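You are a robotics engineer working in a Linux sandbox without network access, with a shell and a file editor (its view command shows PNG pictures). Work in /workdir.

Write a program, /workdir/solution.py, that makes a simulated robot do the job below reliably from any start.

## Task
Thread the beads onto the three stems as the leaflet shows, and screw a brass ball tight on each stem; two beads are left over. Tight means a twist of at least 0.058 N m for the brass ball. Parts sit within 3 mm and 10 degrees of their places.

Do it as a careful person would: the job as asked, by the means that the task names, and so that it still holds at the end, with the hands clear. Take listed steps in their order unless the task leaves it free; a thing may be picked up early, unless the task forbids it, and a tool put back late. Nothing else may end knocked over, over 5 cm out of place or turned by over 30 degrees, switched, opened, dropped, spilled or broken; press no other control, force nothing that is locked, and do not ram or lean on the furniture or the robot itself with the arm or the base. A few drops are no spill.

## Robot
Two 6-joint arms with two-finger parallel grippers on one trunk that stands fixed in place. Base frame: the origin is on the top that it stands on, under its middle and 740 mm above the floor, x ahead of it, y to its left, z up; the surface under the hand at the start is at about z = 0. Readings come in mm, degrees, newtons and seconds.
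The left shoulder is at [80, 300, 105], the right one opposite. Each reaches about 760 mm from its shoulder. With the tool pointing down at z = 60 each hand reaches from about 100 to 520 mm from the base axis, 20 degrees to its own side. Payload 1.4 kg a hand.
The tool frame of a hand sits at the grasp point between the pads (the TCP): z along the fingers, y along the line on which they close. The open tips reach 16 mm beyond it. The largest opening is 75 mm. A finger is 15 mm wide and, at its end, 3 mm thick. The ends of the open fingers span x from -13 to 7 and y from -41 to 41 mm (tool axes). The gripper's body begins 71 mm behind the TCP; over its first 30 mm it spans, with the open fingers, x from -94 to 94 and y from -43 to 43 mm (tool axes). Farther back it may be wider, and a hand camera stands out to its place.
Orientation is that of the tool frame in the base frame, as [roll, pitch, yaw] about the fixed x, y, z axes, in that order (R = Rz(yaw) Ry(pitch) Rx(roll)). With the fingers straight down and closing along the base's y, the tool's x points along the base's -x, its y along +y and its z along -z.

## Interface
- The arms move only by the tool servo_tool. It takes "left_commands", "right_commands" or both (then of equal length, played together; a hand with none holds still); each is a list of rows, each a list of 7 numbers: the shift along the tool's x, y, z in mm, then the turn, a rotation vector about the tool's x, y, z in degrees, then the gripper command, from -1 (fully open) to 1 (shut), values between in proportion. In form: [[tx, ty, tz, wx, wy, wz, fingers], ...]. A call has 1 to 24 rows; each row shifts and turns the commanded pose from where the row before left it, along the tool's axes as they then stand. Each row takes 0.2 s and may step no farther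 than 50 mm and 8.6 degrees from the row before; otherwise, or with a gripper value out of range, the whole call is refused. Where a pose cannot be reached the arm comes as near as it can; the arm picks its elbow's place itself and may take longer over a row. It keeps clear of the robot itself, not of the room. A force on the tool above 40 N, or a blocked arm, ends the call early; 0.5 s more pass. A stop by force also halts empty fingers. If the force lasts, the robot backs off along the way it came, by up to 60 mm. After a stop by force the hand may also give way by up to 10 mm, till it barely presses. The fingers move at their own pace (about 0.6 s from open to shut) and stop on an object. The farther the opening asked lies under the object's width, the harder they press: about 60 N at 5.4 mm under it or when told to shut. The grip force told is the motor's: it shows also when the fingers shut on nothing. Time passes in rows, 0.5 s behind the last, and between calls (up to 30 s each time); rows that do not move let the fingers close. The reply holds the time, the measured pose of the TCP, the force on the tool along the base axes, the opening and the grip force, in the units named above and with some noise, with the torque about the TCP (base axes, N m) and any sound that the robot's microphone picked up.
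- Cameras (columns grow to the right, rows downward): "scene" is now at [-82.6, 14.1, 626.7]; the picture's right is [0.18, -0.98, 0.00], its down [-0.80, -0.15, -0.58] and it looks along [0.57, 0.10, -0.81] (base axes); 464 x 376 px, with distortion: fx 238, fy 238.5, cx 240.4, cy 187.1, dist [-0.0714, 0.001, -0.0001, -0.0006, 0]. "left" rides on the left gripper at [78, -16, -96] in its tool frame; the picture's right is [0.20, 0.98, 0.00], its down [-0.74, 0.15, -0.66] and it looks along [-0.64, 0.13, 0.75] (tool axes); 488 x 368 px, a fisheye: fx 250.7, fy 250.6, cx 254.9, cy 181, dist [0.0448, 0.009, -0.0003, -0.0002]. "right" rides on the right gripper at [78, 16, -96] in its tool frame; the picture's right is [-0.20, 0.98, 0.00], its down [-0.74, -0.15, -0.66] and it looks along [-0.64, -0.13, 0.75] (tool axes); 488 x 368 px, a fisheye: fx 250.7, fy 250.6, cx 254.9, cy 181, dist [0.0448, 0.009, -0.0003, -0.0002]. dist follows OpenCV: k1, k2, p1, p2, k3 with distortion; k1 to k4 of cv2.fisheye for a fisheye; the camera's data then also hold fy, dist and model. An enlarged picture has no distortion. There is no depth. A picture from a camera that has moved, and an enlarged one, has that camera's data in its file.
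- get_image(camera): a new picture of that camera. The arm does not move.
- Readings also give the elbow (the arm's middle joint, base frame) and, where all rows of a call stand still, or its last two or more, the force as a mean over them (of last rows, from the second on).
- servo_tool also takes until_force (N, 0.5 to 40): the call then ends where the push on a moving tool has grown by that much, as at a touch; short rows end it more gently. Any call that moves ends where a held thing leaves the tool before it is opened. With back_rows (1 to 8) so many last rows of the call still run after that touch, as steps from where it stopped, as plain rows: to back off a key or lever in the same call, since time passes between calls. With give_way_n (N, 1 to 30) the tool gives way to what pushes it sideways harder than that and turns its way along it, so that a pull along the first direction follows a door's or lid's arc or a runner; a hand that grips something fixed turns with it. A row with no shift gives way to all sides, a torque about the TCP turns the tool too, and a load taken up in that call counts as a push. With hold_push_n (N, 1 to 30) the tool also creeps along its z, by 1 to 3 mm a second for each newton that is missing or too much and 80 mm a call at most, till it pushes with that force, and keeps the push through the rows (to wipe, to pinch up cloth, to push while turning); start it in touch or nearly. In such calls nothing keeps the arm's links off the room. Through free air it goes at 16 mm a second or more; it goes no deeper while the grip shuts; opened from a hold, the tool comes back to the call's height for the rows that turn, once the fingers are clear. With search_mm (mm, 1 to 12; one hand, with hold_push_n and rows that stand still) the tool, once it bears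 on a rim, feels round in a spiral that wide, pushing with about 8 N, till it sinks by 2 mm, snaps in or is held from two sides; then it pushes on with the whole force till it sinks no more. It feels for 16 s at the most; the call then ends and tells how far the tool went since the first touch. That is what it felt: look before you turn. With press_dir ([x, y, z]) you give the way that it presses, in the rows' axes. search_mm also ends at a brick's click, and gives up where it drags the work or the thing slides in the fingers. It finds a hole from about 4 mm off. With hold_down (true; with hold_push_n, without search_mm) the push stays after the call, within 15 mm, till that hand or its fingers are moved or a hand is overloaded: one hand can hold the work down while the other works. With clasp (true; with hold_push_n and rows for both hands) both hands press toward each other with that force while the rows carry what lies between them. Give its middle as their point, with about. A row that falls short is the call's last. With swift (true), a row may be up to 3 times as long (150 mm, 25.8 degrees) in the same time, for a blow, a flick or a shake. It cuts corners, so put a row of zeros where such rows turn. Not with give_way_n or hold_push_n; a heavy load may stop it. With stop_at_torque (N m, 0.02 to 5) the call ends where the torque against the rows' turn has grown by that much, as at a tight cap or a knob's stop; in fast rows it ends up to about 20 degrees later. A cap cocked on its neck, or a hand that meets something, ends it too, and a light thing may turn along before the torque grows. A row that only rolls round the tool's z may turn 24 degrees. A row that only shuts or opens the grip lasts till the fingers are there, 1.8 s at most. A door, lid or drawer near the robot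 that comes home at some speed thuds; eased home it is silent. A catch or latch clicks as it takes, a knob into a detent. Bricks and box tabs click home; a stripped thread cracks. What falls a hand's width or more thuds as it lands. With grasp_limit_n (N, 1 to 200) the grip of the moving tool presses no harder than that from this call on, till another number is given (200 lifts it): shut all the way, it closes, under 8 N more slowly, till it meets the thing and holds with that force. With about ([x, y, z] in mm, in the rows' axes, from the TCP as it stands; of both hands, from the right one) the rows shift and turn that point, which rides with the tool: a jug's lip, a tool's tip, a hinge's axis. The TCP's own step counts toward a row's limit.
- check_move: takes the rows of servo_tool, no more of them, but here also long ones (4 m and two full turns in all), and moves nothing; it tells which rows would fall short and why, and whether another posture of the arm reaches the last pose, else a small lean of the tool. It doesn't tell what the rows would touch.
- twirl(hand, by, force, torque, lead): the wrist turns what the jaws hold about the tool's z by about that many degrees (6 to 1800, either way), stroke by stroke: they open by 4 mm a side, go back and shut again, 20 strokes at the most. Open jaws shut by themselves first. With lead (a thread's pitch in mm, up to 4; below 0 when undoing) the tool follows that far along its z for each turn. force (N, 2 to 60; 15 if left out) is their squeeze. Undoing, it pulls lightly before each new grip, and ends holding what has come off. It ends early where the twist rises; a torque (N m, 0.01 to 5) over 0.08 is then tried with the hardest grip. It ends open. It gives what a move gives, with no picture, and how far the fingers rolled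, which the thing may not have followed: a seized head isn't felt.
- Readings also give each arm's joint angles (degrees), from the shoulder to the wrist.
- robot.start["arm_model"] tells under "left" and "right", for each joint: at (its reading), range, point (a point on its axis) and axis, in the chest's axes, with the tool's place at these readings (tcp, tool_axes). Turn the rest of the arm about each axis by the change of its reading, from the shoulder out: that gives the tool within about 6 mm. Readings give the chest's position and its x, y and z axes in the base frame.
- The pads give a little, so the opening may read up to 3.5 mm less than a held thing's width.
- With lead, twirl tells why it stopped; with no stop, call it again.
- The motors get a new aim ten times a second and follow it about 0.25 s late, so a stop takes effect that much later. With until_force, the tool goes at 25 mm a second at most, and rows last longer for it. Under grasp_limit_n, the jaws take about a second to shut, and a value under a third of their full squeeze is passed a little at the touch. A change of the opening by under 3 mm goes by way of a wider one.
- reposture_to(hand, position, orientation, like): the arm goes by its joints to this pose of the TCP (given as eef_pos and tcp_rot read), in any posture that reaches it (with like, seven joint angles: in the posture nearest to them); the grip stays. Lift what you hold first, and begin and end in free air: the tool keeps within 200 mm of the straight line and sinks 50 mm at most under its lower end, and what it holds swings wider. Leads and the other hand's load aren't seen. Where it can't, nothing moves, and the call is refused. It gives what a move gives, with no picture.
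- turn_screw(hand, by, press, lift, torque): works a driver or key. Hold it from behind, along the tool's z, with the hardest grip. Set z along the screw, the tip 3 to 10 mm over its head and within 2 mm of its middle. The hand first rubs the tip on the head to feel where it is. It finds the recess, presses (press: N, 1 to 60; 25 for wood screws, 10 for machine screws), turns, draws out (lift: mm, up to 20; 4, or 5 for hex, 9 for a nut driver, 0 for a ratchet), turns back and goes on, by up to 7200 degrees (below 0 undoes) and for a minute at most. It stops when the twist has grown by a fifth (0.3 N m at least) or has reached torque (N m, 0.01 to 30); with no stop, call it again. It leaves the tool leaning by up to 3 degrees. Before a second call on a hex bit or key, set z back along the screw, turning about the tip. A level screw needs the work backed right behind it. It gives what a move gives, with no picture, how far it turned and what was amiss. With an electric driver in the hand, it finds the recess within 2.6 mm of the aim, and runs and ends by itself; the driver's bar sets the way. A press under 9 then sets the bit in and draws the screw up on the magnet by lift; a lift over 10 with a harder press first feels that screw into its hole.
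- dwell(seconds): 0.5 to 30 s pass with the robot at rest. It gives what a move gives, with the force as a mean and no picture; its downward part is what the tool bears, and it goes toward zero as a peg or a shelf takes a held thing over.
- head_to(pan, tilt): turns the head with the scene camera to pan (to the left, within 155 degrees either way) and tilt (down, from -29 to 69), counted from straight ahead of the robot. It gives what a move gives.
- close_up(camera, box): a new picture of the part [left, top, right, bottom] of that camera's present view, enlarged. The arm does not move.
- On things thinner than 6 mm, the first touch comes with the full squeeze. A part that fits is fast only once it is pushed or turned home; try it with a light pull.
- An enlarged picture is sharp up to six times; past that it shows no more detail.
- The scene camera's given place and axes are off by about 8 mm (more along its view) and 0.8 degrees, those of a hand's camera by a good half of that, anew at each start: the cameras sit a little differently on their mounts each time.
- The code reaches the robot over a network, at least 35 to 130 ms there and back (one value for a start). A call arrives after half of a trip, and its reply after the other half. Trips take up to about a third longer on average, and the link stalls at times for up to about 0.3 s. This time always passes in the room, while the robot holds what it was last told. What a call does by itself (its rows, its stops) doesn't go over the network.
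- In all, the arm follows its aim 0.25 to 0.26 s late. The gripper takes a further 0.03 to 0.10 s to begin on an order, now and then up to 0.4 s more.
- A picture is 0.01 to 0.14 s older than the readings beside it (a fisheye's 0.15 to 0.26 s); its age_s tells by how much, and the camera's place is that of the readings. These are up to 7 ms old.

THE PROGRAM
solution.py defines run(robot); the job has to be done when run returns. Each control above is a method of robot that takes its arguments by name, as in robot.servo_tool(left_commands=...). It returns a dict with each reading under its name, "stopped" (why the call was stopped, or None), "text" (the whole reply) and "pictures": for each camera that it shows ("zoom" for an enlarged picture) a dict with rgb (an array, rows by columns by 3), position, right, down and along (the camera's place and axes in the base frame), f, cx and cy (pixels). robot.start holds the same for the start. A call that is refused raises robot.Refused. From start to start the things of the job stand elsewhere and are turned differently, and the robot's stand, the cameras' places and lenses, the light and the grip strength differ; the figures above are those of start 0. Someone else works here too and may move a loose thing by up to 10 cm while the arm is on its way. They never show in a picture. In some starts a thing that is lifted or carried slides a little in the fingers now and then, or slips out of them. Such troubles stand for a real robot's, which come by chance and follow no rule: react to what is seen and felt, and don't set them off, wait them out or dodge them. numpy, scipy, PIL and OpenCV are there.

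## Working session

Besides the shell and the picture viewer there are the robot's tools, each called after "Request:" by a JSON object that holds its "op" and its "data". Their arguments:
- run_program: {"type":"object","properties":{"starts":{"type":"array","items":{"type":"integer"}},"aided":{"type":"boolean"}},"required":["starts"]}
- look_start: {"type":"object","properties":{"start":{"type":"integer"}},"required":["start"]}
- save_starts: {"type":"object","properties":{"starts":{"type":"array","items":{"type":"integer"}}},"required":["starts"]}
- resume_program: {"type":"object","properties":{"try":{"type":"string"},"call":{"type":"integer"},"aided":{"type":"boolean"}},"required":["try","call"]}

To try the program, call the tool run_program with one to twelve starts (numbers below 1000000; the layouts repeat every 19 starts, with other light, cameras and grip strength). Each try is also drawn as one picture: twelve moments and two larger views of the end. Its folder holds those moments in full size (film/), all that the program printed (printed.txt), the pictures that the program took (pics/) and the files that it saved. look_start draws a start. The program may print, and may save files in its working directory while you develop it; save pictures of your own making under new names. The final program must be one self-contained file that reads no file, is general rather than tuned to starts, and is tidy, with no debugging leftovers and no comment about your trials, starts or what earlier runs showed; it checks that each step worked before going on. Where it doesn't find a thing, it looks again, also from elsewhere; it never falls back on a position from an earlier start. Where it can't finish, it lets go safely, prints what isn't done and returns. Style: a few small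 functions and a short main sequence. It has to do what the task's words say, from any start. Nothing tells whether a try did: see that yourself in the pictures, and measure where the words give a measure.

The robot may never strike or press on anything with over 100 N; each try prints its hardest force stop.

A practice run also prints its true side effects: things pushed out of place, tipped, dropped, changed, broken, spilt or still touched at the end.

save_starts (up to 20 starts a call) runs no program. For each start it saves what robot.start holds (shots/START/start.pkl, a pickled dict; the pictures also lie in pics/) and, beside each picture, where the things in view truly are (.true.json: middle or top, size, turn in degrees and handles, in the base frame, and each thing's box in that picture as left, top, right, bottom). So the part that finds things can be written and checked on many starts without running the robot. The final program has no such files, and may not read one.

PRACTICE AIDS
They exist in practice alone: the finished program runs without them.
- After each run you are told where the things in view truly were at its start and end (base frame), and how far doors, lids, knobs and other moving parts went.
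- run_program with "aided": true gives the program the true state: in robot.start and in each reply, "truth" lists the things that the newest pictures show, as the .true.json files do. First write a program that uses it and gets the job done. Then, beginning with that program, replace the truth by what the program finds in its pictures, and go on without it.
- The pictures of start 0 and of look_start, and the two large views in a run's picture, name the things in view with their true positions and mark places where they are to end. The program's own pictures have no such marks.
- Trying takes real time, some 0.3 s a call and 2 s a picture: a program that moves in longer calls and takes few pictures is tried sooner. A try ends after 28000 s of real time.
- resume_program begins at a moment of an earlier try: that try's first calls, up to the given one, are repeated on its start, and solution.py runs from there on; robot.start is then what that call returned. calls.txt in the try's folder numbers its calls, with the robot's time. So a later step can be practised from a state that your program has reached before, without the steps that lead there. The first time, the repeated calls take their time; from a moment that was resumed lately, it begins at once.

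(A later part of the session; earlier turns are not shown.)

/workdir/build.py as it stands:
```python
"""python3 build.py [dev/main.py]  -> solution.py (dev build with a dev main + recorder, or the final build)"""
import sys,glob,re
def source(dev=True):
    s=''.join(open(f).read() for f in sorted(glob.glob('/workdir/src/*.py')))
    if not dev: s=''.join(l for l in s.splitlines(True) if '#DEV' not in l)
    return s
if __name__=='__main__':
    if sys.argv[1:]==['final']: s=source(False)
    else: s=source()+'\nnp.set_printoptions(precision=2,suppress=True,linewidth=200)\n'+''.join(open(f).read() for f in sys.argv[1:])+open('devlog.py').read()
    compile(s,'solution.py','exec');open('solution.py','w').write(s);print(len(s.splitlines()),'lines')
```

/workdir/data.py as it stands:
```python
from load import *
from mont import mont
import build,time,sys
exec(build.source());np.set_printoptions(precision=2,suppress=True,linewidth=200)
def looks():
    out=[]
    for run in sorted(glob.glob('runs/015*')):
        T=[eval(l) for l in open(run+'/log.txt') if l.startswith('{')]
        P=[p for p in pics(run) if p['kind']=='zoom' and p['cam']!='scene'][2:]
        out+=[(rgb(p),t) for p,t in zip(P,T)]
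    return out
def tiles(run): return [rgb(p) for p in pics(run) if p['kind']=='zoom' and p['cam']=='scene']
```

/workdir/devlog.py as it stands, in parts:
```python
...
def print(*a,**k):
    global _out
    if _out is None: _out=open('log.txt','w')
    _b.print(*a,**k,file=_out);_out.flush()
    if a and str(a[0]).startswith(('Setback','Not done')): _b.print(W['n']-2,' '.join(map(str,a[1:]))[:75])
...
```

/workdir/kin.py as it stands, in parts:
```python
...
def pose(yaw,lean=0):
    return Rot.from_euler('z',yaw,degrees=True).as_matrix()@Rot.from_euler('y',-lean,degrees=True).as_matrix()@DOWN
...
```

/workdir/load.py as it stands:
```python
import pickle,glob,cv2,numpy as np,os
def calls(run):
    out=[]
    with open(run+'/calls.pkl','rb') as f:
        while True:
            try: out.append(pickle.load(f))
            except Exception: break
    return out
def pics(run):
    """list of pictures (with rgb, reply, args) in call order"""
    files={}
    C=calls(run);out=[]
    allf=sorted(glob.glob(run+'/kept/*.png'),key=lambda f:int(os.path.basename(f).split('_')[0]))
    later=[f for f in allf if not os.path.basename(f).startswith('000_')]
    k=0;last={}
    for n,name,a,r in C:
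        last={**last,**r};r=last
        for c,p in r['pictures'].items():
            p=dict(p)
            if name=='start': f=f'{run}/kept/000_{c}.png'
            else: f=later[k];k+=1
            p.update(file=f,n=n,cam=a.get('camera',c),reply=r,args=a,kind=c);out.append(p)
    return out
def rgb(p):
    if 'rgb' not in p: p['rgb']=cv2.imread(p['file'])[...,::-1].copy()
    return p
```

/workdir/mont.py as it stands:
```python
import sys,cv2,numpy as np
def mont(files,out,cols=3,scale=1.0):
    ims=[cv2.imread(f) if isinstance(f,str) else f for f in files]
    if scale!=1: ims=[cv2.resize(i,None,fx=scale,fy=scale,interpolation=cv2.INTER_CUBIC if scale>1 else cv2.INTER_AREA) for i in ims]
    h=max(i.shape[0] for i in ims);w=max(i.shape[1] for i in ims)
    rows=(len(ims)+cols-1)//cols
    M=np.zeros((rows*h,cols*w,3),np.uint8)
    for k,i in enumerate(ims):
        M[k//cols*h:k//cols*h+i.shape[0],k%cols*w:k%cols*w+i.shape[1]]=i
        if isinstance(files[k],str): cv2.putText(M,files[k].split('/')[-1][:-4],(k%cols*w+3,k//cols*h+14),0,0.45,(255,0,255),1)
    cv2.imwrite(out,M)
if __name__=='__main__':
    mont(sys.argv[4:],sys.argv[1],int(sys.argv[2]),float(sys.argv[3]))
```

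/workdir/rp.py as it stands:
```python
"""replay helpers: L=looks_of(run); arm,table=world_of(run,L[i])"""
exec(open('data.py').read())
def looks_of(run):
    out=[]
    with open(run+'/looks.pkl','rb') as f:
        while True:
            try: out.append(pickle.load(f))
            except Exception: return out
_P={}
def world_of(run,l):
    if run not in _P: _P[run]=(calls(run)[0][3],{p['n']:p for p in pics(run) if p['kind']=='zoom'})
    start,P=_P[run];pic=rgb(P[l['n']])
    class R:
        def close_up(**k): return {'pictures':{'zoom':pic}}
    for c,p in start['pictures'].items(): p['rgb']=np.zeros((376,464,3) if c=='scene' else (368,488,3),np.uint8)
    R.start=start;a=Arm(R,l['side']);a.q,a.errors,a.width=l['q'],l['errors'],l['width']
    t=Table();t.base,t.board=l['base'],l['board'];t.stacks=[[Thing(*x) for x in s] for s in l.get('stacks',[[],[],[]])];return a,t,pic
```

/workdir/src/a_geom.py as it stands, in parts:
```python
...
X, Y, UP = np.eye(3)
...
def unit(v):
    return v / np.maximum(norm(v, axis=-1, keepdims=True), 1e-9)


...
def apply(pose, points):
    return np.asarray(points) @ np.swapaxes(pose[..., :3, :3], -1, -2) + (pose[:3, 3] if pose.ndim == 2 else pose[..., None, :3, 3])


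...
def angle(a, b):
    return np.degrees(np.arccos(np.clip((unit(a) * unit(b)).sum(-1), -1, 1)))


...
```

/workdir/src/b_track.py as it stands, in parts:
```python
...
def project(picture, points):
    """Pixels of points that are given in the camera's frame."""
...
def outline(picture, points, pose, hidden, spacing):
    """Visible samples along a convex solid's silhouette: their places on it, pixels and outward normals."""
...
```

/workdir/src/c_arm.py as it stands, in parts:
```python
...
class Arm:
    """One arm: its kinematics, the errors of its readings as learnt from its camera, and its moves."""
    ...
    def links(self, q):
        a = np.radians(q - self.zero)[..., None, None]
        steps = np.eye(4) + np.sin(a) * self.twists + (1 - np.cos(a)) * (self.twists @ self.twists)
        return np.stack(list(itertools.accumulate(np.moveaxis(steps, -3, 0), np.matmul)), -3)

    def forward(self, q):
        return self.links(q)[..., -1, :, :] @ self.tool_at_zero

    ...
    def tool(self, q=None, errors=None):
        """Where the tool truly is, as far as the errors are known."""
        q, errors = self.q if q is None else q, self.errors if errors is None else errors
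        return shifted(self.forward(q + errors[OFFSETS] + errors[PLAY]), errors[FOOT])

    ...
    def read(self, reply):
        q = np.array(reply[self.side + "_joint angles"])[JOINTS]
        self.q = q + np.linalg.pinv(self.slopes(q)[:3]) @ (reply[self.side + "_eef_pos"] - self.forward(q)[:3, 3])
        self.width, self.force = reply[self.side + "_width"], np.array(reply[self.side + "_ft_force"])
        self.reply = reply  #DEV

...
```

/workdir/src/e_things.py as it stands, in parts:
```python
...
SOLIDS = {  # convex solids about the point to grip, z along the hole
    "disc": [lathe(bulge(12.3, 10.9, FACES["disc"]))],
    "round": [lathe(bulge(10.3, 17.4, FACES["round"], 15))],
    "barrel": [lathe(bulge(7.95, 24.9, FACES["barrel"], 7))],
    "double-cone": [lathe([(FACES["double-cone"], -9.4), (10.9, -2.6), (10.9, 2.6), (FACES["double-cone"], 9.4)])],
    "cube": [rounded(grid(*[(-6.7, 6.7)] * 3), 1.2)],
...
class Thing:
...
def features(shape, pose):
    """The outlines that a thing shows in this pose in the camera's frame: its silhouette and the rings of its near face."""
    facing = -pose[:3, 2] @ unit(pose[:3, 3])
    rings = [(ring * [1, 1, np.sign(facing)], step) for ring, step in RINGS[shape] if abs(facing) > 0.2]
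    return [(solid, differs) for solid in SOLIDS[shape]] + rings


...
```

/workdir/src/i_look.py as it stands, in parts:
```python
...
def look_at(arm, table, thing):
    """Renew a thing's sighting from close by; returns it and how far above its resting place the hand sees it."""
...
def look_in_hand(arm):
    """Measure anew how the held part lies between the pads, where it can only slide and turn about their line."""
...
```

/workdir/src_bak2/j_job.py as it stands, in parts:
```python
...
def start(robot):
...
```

```bash
cd /workdir && cat > t_fitcol2.py <<'E'
exec(open('data.py').read())
from scipy.optimize import least_squares
class R: start=pickle.load(open('shots/0/start.pkl','rb'))
arm=Arm(R,'left')
B,OK,info=pickle.load(open('bound.pkl','rb'));OK=OK[::7]
def seg(p,a,b):
    d=b-a;t=np.clip(((p-a)*d).sum(-1)/(d*d).sum(-1),0,1);return norm(p-a-t[...,None]*d,axis=-1)
def prep(q):
    L=arm.links(q);P=(L[...,:3,:3]@arm.points[:,:,None])[...,0]+L[...,:3,3];return arm.forward(q),P,(L[:,1,:3,:3]@arm.axes[1])
PB,PO=prep(B),prep(OK)
def margins(x,prepd,K):
    T,P,ax=prepd;S=x[:4*K].reshape(K,4);f=x[4*K:];pts=apply(T,S[:,:3])
    fix=[(np.array([60,300,0.]),np.array([60,300,f[0]]),f[1]),(P[:,None,1],P[:,None,2],f[2]),(P[:,None,1]-f[3]*ax[:,None],P[:,None,1]+f[4]*ax[:,None],f[5]),(np.zeros(3),700*UP,f[6])]
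    return np.stack([seg(pts,a,b)-r-S[:,3] for a,b,r in fix],-1)
def res(x,K,x0):
    return np.r_[margins(x,PB,K).min((1,2)),np.minimum(margins(x,PO,K).min((1,2)),0),0.05*(x-x0)]
best=None
for seed in range(8):
    rng=np.random.default_rng(seed)
    S=np.array([[78,-16,-96,25],[-44,0,-140,40],[-44,0,-190,35],[0,0,0,10],[40,0,-85,20],[-44,0,-90,40]],float);K=len(S)
    x0=np.r_[S.ravel(),60,38,25,15,15,35,60];x=x0+rng.normal(0,8,len(x0))
    s=least_squares(res,x,args=(K,x0),loss='soft_l1',f_scale=2,max_nfev=60)
    if best is None or s.cost<best.cost: best=s
    print(s.cost,flush=True)
x=best.x;print(x[:4*K].reshape(K,4),x[4*K:]);m=margins(x,PB,K);print(np.percentile(m.min((1,2)),[0,5,25,50,75,95,100]))
k=m.reshape(len(m),-1).argmin(1);print(np.bincount(k,minlength=4*K).reshape(K,4))
for i in np.argsort(-np.abs(m.min((1,2))))[:12]: print(info[i],m[i].min(),divmod(k[i],4))
E
time python3 t_fitcol2.py
```

```text
3381.6982317841694
2302.95803037471
2494.1884259363237
3068.422300481243
3104.280384584774
2474.3640426850498
2957.8952036759497
3414.4635194529696
[[  82.86  -18.66  -84.74   29.05]
 [ -78.12  -14.25  -18.92   63.2 ]
 [ -35.2    38.45 -129.93   10.31]
 [  -2.46   -0.32   -1.99   12.92]
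 [  63.59  -10.67 -110.95   30.88]
 [ -21.18    0.63  -69.04   64.45]] [ -6.22  46.83  16.95   0.36   5.51  29.35 107.56]
[-18.79  -7.09  -2.29   0.39   2.91   8.58  24.86]
[[  4  27  83   4]
 [ 30   0   3  17]
 [  0   0   3   0]
 [  0   0   0   0]
 [  0   1  19   0]
 [  9   0 231   0]]
[-17  14   0  40  40 155] 24.859469382878217 (np.int64(5), np.int64(2))
[-17  14   0  40  30 145] 22.62672964123942 (np.int64(5), np.int64(2))
[ -17   60    0 -120   10  115] -18.791754336258315 (np.int64(1), np.int64(2))
[-50  14   0  60  40 140] 18.45550940758426 (np.int64(5), np.int64(2))
[ -17   14   15 -120    0  100] -18.36183433452726 (np.int64(1), np.int64(0))
[ -17   14  -15 -100  -30  135] 17.052855130913684 (np.int64(5), np.int64(2))
[ -50   14    0 -100   20  125] 16.788415935349946 (np.int64(5), np.int64(2))
[ -17   14  -15 -100  -40  135] 16.63291507268586 (np.int64(1), np.int64(0))
[ -50   14    0 -100   10  135] 16.23571578015948 (np.int64(1), np.int64(3))
[ -17   60    0 -120  -40  155] 14.698413987820118 (np.int64(1), np.int64(0))
[ -17   60    0 -120    0  120] -13.40205303922172 (np.int64(1), np.int64(2))
[-17  14   0 -80 -30  95] 12.5602208428306 (np.int64(0), np.int64(2))
real	0m23.743s
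user	0m46.409s
sys	0m0.098s
```

```bash
cd /workdir && cat lg.sh; for s in 66 71 69; do echo == $s; grep -v "check_move\|nudge\|fit .* base\|lowered\|survey" runs/025_start$s/log.txt | awk '/^STEP/{buf=""} {buf=buf"\n"$0} /^Setback/{ if(!d){print buf; d=1}}' | cut -c1-200 | tail -22; done
```

```text
# sh lg.sh run from to
sed -n "/STEP $2/,/STEP $3/p" runs/$1/log.txt | grep -v "check_move\|nudge\|survey\| base \|lowered" | cut -c1-${4:-150}
== 66
   fit 30 in hand 40 [-1.47  0.15  8.44] moved [ 0.41 -0.56  0.1 ] 0.7
  hover [21. 25.]
   TRUE hand ('yellow', 'barrel') depth -2.1 across [ 0.37 -0.74  0.41] tilt 0 10
   fit 33 in hand 40 [-2.65  0.14 10.55] moved [-1.17 -0.01  2.11] 9.9
   tilt 9.8 gap 6.9
  hover [11. 35.]
   TRUE hand ('yellow', 'barrel') depth 0.2 across [-0.11 -0.22 -0.37] tilt 10 10
   fit 36 in hand 43 [-1.49  0.1   8.44] moved [ 1.16 -0.04 -2.1 ] 9.8
   tilt 9.8 gap 7.6
  hover [21. 26.]
   TRUE hand ('yellow', 'barrel') depth -2.5 across [ 0.37 -0.12  0.65] tilt 0 10
   fit 39 in hand 40 [-2.82  0.14 10.73] moved [-1.33  0.04  2.28] 9.7
   tilt 9.6 gap 6.4
  hover [11. 35.]
   TRUE hand ('yellow', 'barrel') depth 0.5 across [-0.08 -0.07 -0.26] tilt 10 10
   fit 42 in hand 42 [-1.45  0.15  8.37] moved [ 1.37  0.01 -2.36] 9.7
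   tilt 9.7 gap 8.6
  hover [21. 26.]
   TRUE hand ('yellow', 'barrel') depth -2.7 across [ 0.58 -0.51  0.88] tilt 0 10
   fit 45 in hand 43 [-3.16  0.11 11.05] moved [-1.71 -0.04  2.68] 9.6
   tilt 9.6 gap 6.1
Setback: the yellow barrel doesn't go onto its stem
== 71
  plan [ 169.33 -286.28   10.35] 58 right 7.4 [111. -20.] [-1.5 -0.   9. ] 34.6
   fit 23 look 1 [2.62 0.52 0.86] 61 [('teal round', 75), ('teal double-cone', 50), ('teal disc', 33), ('teal barrel', 31)]
   TRUE look ('teal', 'round') depth 2.0 across [-1.66  3.4   0.68] tilt 118 61
  plan [ 171.95 -285.76   10.31] 61 right 4.8 [-20. -20.] [-3.   0.  10.3] 34.6
   fit 24 look 1 [-6.65  5.6   1.17] 74 [('teal round', 44), ('teal double-cone', 35), ('teal disc', 33), ('teal barrel', 32)]
   TRUE look ('teal', 'round') depth 2.3 across [ 4.87 -1.37  0.79] tilt 118 74
  plan [ 165.29 -280.17   10.31] 74 right 9.4 [ 68. -30.] [-4.5  0.  11.6] 34.6
   fit 25 look 2 [ 3.52 -5.53  0.76] 58 [('teal round', 56), ('teal double-cone', 42), ('teal disc', 38), ('teal barrel', 31)]
   TRUE look ('teal', 'round') depth 1.3 across [1.42 3.8  0.18] tilt 118 58
  plan [ 168.81 -285.7    10.35] 58 right 7.7 [111. -10.] [-1.5 -0.   9. ] 34.6
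   fit 26 look 1 [ 3.5   1.36 -0.18] 62 [('teal round', 85), ('teal double-cone', 56), ('teal barrel', 41), ('teal disc', 37)]
   TRUE look ('teal', 'round') depth 1.0 across [-1.9   2.07  0.76] tilt 118 62
  plan [ 172.31 -284.33   10.32] 62 right 4.8 [-19. -20.] [-3.   0.  10.3] 34.6
   fit 27 look 1 [-6.8   3.88  1.87] 60 [('teal round', 39), ('teal double-cone', 37), ('teal disc', 32), ('teal barrel', 31)]
   TRUE look ('teal', 'round') depth 3.0 across [ 4.56 -0.98  0.71] tilt 118 60
  plan [ 165.52 -280.46   10.34] 60 right 10.9 [-35.   5.] [-1.5  0.   9. ] 34.6
   fit 28 look 1 [ 3.87  0.39 -2.28] 58 [('teal round', 46), ('teal double-cone', 35), ('teal disc', 31), ('teal barrel', 29)]
   TRUE look ('teal', 'round') depth -0.5 across [ 1.23 -2.05  1.51] tilt 118 58
  plan [ 169.38 -280.07   10.35] 58 right 7.0 [-113.  -15.] [-1.5  0.  10.3] 34.6
   fit 29 look 1 [2.54 3.34 0.82] 63 [('teal round', 77), ('teal double-cone', 52), ('teal barrel', 33), ('teal disc', 33)]
   TRUE look ('teal', 'round') depth 2.4 across [-1.04 -4.75  1.11] tilt 118 63
Setback: the teal round doesn't come into clear view
== 69
  hover [10. 32.]
   TRUE hand ('teal', 'round') depth 4.6 across [-0.13  0.4  -0.33] tilt 173 0
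   fit 29 in hand 37 [-1.31  0.23  5.79] moved [ 0.16  0.05 -0.09] 0.4
   tilt 0.2 gap 8.6
   TRUE hand ('teal', 'round') depth 1.9 across [ 0.34 -0.34  0.97] tilt 121 4
   fit 30 in hand 50 [-3.49  0.19  8.06] moved [-2.18 -0.04  2.27] 1.9
   threaded [  8.48   4.83 -17.53] 4.2
  hover [10. 34.]
   TRUE hand ('teal', 'round') depth 1.5 across [-0.01 -0.04 -0.05] tilt 124 2
   fit 33 in hand 50 [-3.62  0.19  8.05] moved [-0.13 -0.   -0.01] 1.3
   tilt 1.6 gap 7.9
   TRUE hand ('teal', 'round') depth 0.2 across [ 0.4  -0.74  1.36] tilt 104 2
   fit 34 in hand 48 [-5.17  0.09  8.52] moved [-1.55 -0.09  0.47] 0.1
   threaded [ 7.28  1.47 -2.51] 2.1
  hover [10. 36.]
   TRUE hand ('teal', 'round') depth 0.9 across [-0.11  0.03 -0.42] tilt 106 0
   fit 37 in hand 48 [-4.11  0.18  7.53] moved [ 1.06  0.09 -0.99] 0.1
   tilt 0.1 gap 7.9
   TRUE hand ('teal', 'round') depth -1.8 across [ 0.26 -0.43  0.87] tilt 102 2
   fit 38 in hand 48 [-6.06  0.19  9.25] moved [-1.95  0.01  1.73] 0.0
   threaded [ 1.33  0.26 -0.55] 1.8
Setback: the teal round doesn't go onto its stem
```

```bash
cd /workdir && cat mont.py; python3 mont.py v/a.png 4 0.8 runs/025_start66/fits/030_* runs/025_start66/fits/033_* runs/025_start66/fits/036_* runs/025_start66/fits/039_* runs/025_start71/fits/023_* runs/025_start71/fits/024_* runs/025_start71/fits/026_* runs/025_start71/fits/028_* runs/025_start69/fits/029_* runs/025_start69/fits/030_* runs/025_start69/fits/034_* runs/025_start69/fits/038_*
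```

```text
import sys,cv2,numpy as np
def mont(files,out,cols=3,scale=1.0):
    ims=[cv2.imread(f) if isinstance(f,str) else f for f in files]
    if scale!=1: ims=[cv2.resize(i,None,fx=scale,fy=scale,interpolation=cv2.INTER_CUBIC if scale>1 else cv2.INTER_AREA) for i in ims]
    h=max(i.shape[0] for i in ims);w=max(i.shape[1] for i in ims)
    rows=(len(ims)+cols-1)//cols
    M=np.zeros((rows*h,cols*w,3),np.uint8)
    for k,i in enumerate(ims):
        M[k//cols*h:k//cols*h+i.shape[0],k%cols*w:k%cols*w+i.shape[1]]=i
        if isinstance(files[k],str): cv2.putText(M,files[k].split('/')[-1][:-4],(k%cols*w+3,k//cols*h+14),0,0.45,(255,0,255),1)
    cv2.imwrite(out,M)
if __name__=='__main__':
    mont(sys.argv[4:],sys.argv[1],int(sys.argv[2]),float(sys.argv[3]))
```

View /workdir/v/a.png

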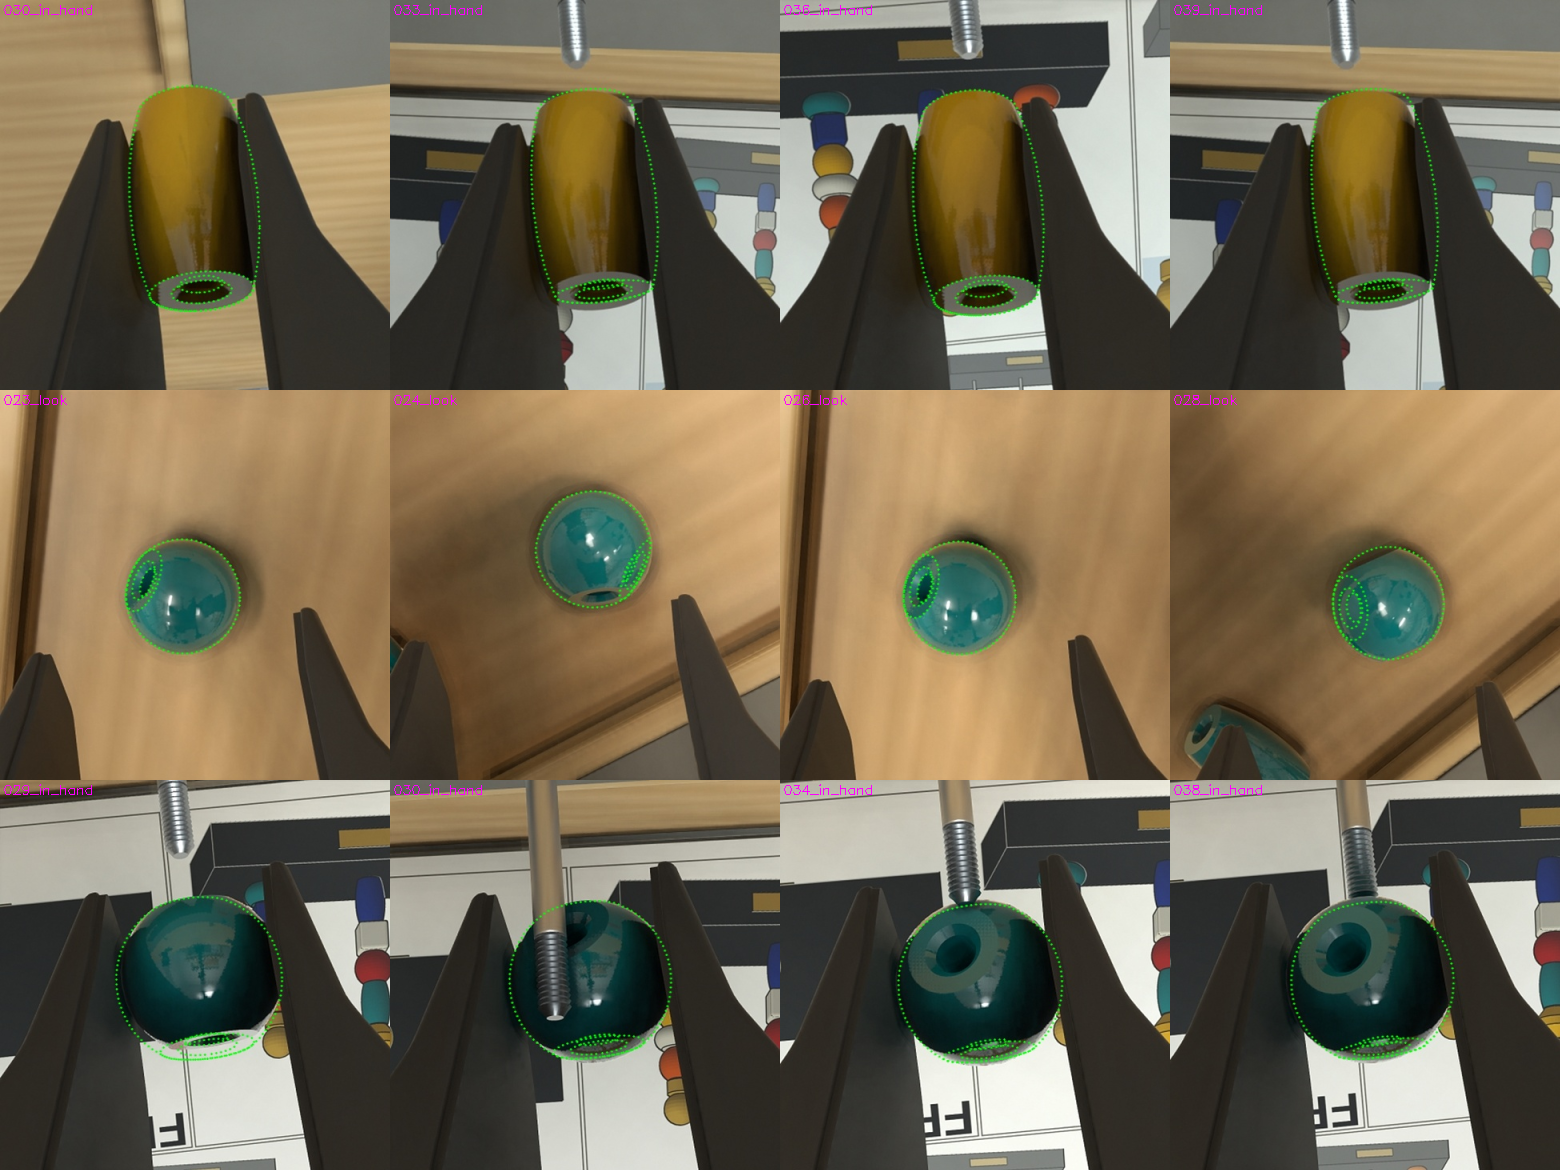

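```bash
cd /workdir && cat t_looks.py | head -50; cat t_b.py | head -40; python3 - <<'E'
exec(open('rp.py').read())
import collections
for run in sorted(glob.glob('runs/02[45]*')):
    L=looks_of(run);print(run,collections.Counter(l['what'] for l in L),sum(l['truth'] is not None for l in L))
print(L[3])
E
```

```text
import pickle,glob,numpy as np,sys
from numpy.linalg import inv,norm
from collections import defaultdict
np.set_printoptions(precision=2,suppress=True,linewidth=200)
D=defaultdict(list)
for f in sorted(glob.glob(f'runs/{sys.argv[1]}*/looks.pkl')):
    F=open(f,'rb')
    while 1:
        try: d=pickle.load(F)
        except EOFError: break
        if d['what']!='hand' or d['truth'] is None: continue
        at=(d['tool']@d['pose'])[:3,3]
        if at[2]<110: continue
        t=(inv(d['tool'])@[*d['truth'],1])[:3];cam=np.array([78,-16 if d['side']=='left' else 16,-96])+0*d['errors'][15:18]
        c=d['pose'][:3,3];w=(c-cam)/norm(c-cam)
        D[d['kind'][::-1]].append((f[9:16],d['side'][0],(t-c)@w,(t-c)@w+c[1]/w[1],d['score'],d['shown']))
for k in sorted(D):
    print(k,' '.join(f"{r[0][5:]}{r[1]}:{r[2]:.1f}/{r[3]:.1f}" for r in D[k]))
exec(open('rp.py').read())
show=lambda *a:0
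PAIRS=[]
for run in sorted(glob.glob('runs/024*')):
    L=looks_of(run)
    PAIRS+=[(run,a,b) for a,b in zip(L,L[1:]) if a['what']=='look' and b['what']=='hand' and a['kind']==b['kind']]
def one(p):
    global ON_TABLE
    run,l,h=p;a,t,pic=world_of(run,l);out=[]
    old=Thing(l['kind'],l['pose']);rise=old.settle();old=old.centre+np.clip(rise,-3,4)*UP
    true=old+h['tool'][:3,:3]@(h['pose'][:3,3]-h['prior'][1][:3,3]);w=unit(old-a.camera()[:3,3])
    for sz in (1.5,3,6):
        ON_TABLE=(6,6,sz,20,20,20) if sz<6 else (10,10,sz,20,20,20)
        t.sightings=[];things,rise=look_at(a,t,Thing(*l['prior']));th=things[0]
        out.append(((true-(SEEN[0]))@w,th.score,th.score-things[1].score,th.kind==l['kind']))
    return l['kind'],l['side'],np.array(out)
SEEN=[0]
def CHECK(arm,th,*a): SEEN[0]=th.centre.copy()
if __name__=='__main__':
    from multiprocessing import Pool
    cv2.setNumThreads(1);R=Pool(2).map(one,PAIRS)
    for k,s,o in sorted(R,key=lambda r:r[0][::-1]): print(k,s[0],o[:,0],o[:,1].round(),o[:,2].round(),o[:,3])
    print(np.array([r[2][:,0] for r in R]).std(0),np.array([r[2][:,0] for r in R]).mean(0))
runs/024_start0 Counter({'hand': 50, 'look': 20}) 64
runs/024_start11 Counter({'hand': 54, 'look': 20}) 73
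runs/025_start58 Counter({'hand': 54, 'look': 21}) 74
runs/025_start59 Counter({'hand': 69, 'look': 22}) 91
runs/025_start60 Counter({'hand': 58, 'look': 23}) 77
runs/025_start61 Counter({'look': 48}) 48
runs/025_start62 Counter({'look': 43, 'hand': 22}) 65
runs/025_start64 Counter({'hand': 68, 'look': 23}) 87
runs/025_start66 Counter({'hand': 49, 'look': 18}) 67
runs/025_start69 Counter({'hand': 11, 'look': 2}) 13
runs/025_start71 Counter({'look': 16, 'hand': 14}) 30
runs/025_start72 Counter({'look': 6}) 6
runs/025_start73 Counter({'hand': 52, 'look': 17}) 69
runs/025_start75 Counter({'hand': 45, 'look': 16}) 61
{'what': 'hand', 'n': 90, 'side': 'left', 'kind': ('orange', 'disc'), 'pose': array([[-0.85, -0.31, -0.42,  4.14],
       [-0.34,  0.94, -0.01,  0.02],
       [ 0.39,  0.14, -0.91, 11.85],
       [ 0.  ,  0.  ,  0.  ,  1.  ]]), 'score': np.float64(97.51685361256116), 'truth': array([259.07,  64.28, 146.  ]), 'full': {'name': 'orange disc bead', 'centre': [265.0, 60.0, 146.0], 'size': [25.0, 25.0, 11.0], 'yaw': 153.0, 'tilt': 1, 'foot_top_z': [140.0, 151.0]}, 'q': array([ 50.78,  -1.19,  98.76,  62.33, 101.31,  28.29]), 'tool': array([[ -0.86,   0.33,   0.39, 257.67],
       [  0.3 ,   0.94,  -0.14,  64.99],
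       [ -0.41,  -0.01,  -0.91, 158.59],
       [  0.  ,   0.  ,   0.  ,   1.  ]]), 'errors': array([ -0.42,  -0.15,  -0.24,  -0.9 ,   0.72,   0.55,   0.15,   0.02,   0.03,  -0.01,  -0.09,  -0.04, -14.02,   0.46,  -0.38,  -0.73,   0.06,  -3.85,   0.07,  -0.56,   0.27]), 'width': 23.7, 'prior': (('orange', 'disc'), array([[-0.85, -0.31, -0.42,  4.1 ],
       [-0.34,  0.94, -0.01,  0.03],
       [ 0.39,  0.14, -0.91, 11.87],
       [ 0.  ,  0.  ,  0.  ,  1.  ]])), 'shown': 21, 'stacks': [[], [], []], 'base': array([[  1.  ,  -0.01,   0.  , 259.67],
       [  0.01,   1.  ,  -0.  ,   9.29],
       [  0.  ,   0.  ,   1.  ,   0.  ],
       [  0.  ,   0.  ,   0.  ,   1.  ]]), 'board': array([[  1.  ,  -0.01,   0.  , 259.67],
       [  0.01,   1.  ,  -0.  ,   9.29],
       [  0.  ,   0.  ,   1.  ,   0.  ],
       [  0.  ,   0.  ,   0.  ,   1.  ]])}
```

```bash
cd /workdir && cat > ev.py <<'E'
"""python3 ev.py hand|look [runs glob] : replays the looks of earlier runs with the present source"""
exec(open('rp.py').read())
show=lambda *a:0
SEEN=[None];SK=[None]
def CHECK(arm,th,*a): SEEN[0]=Thing(th.kind,th.pose.copy(),th.score)
def sketch(picture,camera,thing,*a): SK[0]=(picture,camera,Thing(thing.kind,thing.pose.copy(),thing.score))
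def drawn(label):
    picture,camera,thing=SK[0];pose=inv(camera)@thing.pose;none=np.zeros(picture['rgb'].shape[:2],np.uint8);im=picture['rgb'][...,::-1].copy()
    for points,_ in features(thing.shape,pose):
        for u in outline(picture,points,pose,none,8)[1]: cv2.circle(im,tuple(np.round(u*16).astype(int)),14,(0,255,0),-1,cv2.LINE_AA,4)
    c=project(picture,pose[:3,3]);h=int(19*picture['f']/pose[2,3]);im=cv2.getRectSubPix(im,(2*h,2*h),tuple(map(float,c)));im=cv2.resize(im,(250,250),interpolation=cv2.INTER_AREA)
    cv2.putText(im,label,(2,12),0,0.42,(255,0,255),1);return im
def fold(t): return min(t,180-t)
def errors(l,a,F,th):
    at=apply(F,th.centre);w=unit(at-a.camera()[:3,3]);tilt=fold(angle((F@th.pose)[:3,2],UP))
    if l['truth'] is None: return np.nan,np.nan,np.nan,tilt
    d=l['truth']-at;return d@w,norm(d-d@w*w),tilt-fold(l['full']['tilt']),tilt
def chain(job):
    run,Ls=job;out=[];held=None
    for l in Ls:
        a,t,pic=world_of(run,l);t0=time.time();tag=f"{run[5:8]}/{run[14:]}#{l['shown']}";margin=0
        try:
            if l['what']=='hand':
                a.held=held or Thing(*l['prior']);look_in_hand(a);held=a.held
            else:
                things=look_at(a,t,Thing(*l['prior']))[0];margin=things[0].score-(things[1].score if len(things)>1 else 0)
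        except Setback as e: pass
        th=SEEN[0];e=errors(l,a,a.tool() if l['what']=='hand' else np.eye(4),th)
        view=fold(angle((inv(SK[0][1])@th.pose)[:3,2],(inv(SK[0][1])@th.pose)[:3,3]))
        out.append(dict(tag=tag,kind=th.kind,want=l['kind'],score=th.score,margin=margin,depth=e[0],across=e[1],dtilt=e[2],tilt=e[3],view=view,time=time.time()-t0,pose=th.pose,im=drawn(f"{tag} s{th.score:.0f} t{e[3]:.0f} e{e[2]:.0f}")))
    return out
def jobs(what,pat):
    J=[]
    for run in sorted(sum([glob.glob('runs/'+p+'*') for p in pat.split(',')],[])):
        if not os.path.exists(run+'/looks.pkl'): continue
        last=None
        for l in looks_of(run):
            if l['what']==what:
                if what=='hand' and last is not None and last['what']=='hand' and last['kind']==l['kind']: J[-1][1].append(l)
                else: J.append((run,[l]))
            last=l
    return J
if __name__=='__main__':
    from multiprocessing import Pool
    what=sys.argv[1];J=jobs(what,sys.argv[2] if len(sys.argv)>2 else '024,025')
    if len(sys.argv)>3: J=[j for j in J if eval(sys.argv[3],dict(l=j[1][0],n=len(j[1]),fold=fold,run=j[0]))]
    cv2.setNumThreads(1);R=sum(Pool(2).map(chain,J,4),[]);pickle.dump(R,open(f'ev_{what}.pkl','wb'))
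    print(len(R),'looks; s each',np.mean([r['time'] for r in R]).round(2))
    for shape in SOLIDS:
        S=[r for r in R if r['kind'][1]==shape and np.isfinite(r['depth'])]
        if not S: continue
        g=lambda k:np.array([r[k] for r in S])
        print(f"{shape:12}{len(S):4} depth {np.median(g('depth')):.1f} sd {g('depth').std():.1f} tilt>4: {(abs(g('dtilt'))>4).sum()} >8: {(abs(g('dtilt'))>8).sum()} score",np.percentile(g('score'),[0,10,50,100]).round(),'other kind',sum(r['kind']!=r['want'] for r in S))
    bad=sorted([r for r in R if abs(r['dtilt'])>5 or r['kind']!=r['want'] or abs(r['depth'])>5],key=lambda r:-abs(np.nan_to_num(r['dtilt'])))
    if bad: mont([r['im'] for r in bad[:24]],'v/a.png',6)
    print(len(bad),'bad')
E
export OMP_NUM_THREADS=1 OPENBLAS_NUM_THREADS=1; time python3 ev.py hand
```

```text
546 looks; s each 0.46
disc          83 depth 0.3 sd 1.6 tilt>4: 4 >8: 3 score [ 32.  62.  91. 105.] other kind 0
round        160 depth 0.4 sd 1.5 tilt>4: 24 >8: 14 score [23. 47. 62. 78.] other kind 0
barrel       105 depth 0.1 sd 1.3 tilt>4: 23 >8: 9 score [35. 40. 48. 76.] other kind 0
double-cone   57 depth 0.2 sd 0.9 tilt>4: 2 >8: 1 score [45. 54. 64. 73.] other kind 0
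cube         119 depth -0.3 sd 1.7 tilt>4: 40 >8: 18 score [28. 34. 41. 61.] other kind 0
ball          15 depth -0.1 sd 0.8 tilt>4: 0 >8: 0 score [44. 46. 49. 54.] other kind 0
80 bad
real	2m13.456s
user	4m9.608s
sys	0m10.470s
```

View /workdir/v/a.png

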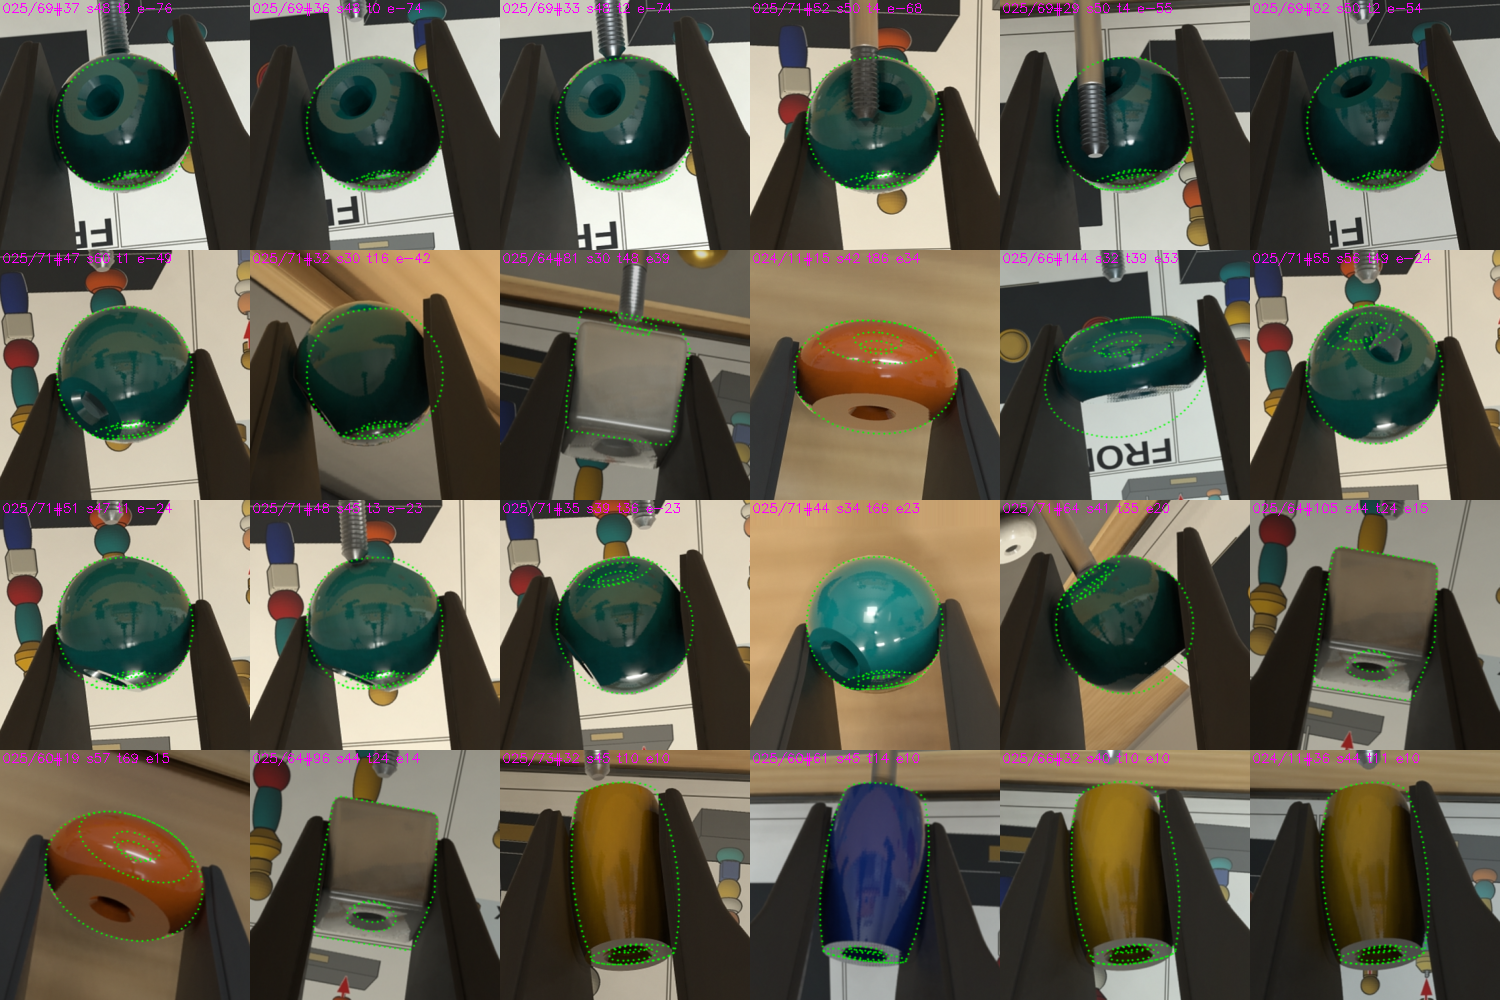

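```bash
cd /workdir && export OMP_NUM_THREADS=1 OPENBLAS_NUM_THREADS=1; cp -r src src_bak3; cp ev_hand.pkl ev_hand0.pkl; time python3 ev.py look; cp ev_look.pkl ev_look0.pkl
```

```text
295 looks; s each 1.04
disc          91 depth -0.3 sd 2.2 tilt>4: 7 >8: 4 score [ 35.  67. 110. 121.] other kind 0
round        103 depth 1.3 sd 1.9 tilt>4: 3 >8: 2 score [ 39.  66.  89. 103.] other kind 0
barrel        31 depth -0.1 sd 3.1 tilt>4: 0 >8: 0 score [ 57.  88.  94. 109.] other kind 0
double-cone   18 depth -0.3 sd 0.8 tilt>4: 0 >8: 0 score [ 87.  90.  94. 104.] other kind 0
cube          38 depth -0.3 sd 1.7 tilt>4: 1 >8: 0 score [44. 47. 79. 91.] other kind 0
ball           5 depth -1.0 sd 1.3 tilt>4: 0 >8: 0 score [59. 59. 60. 66.] other kind 0
14 bad
real	2m38.720s
user	5m4.444s
sys	0m6.325s
```

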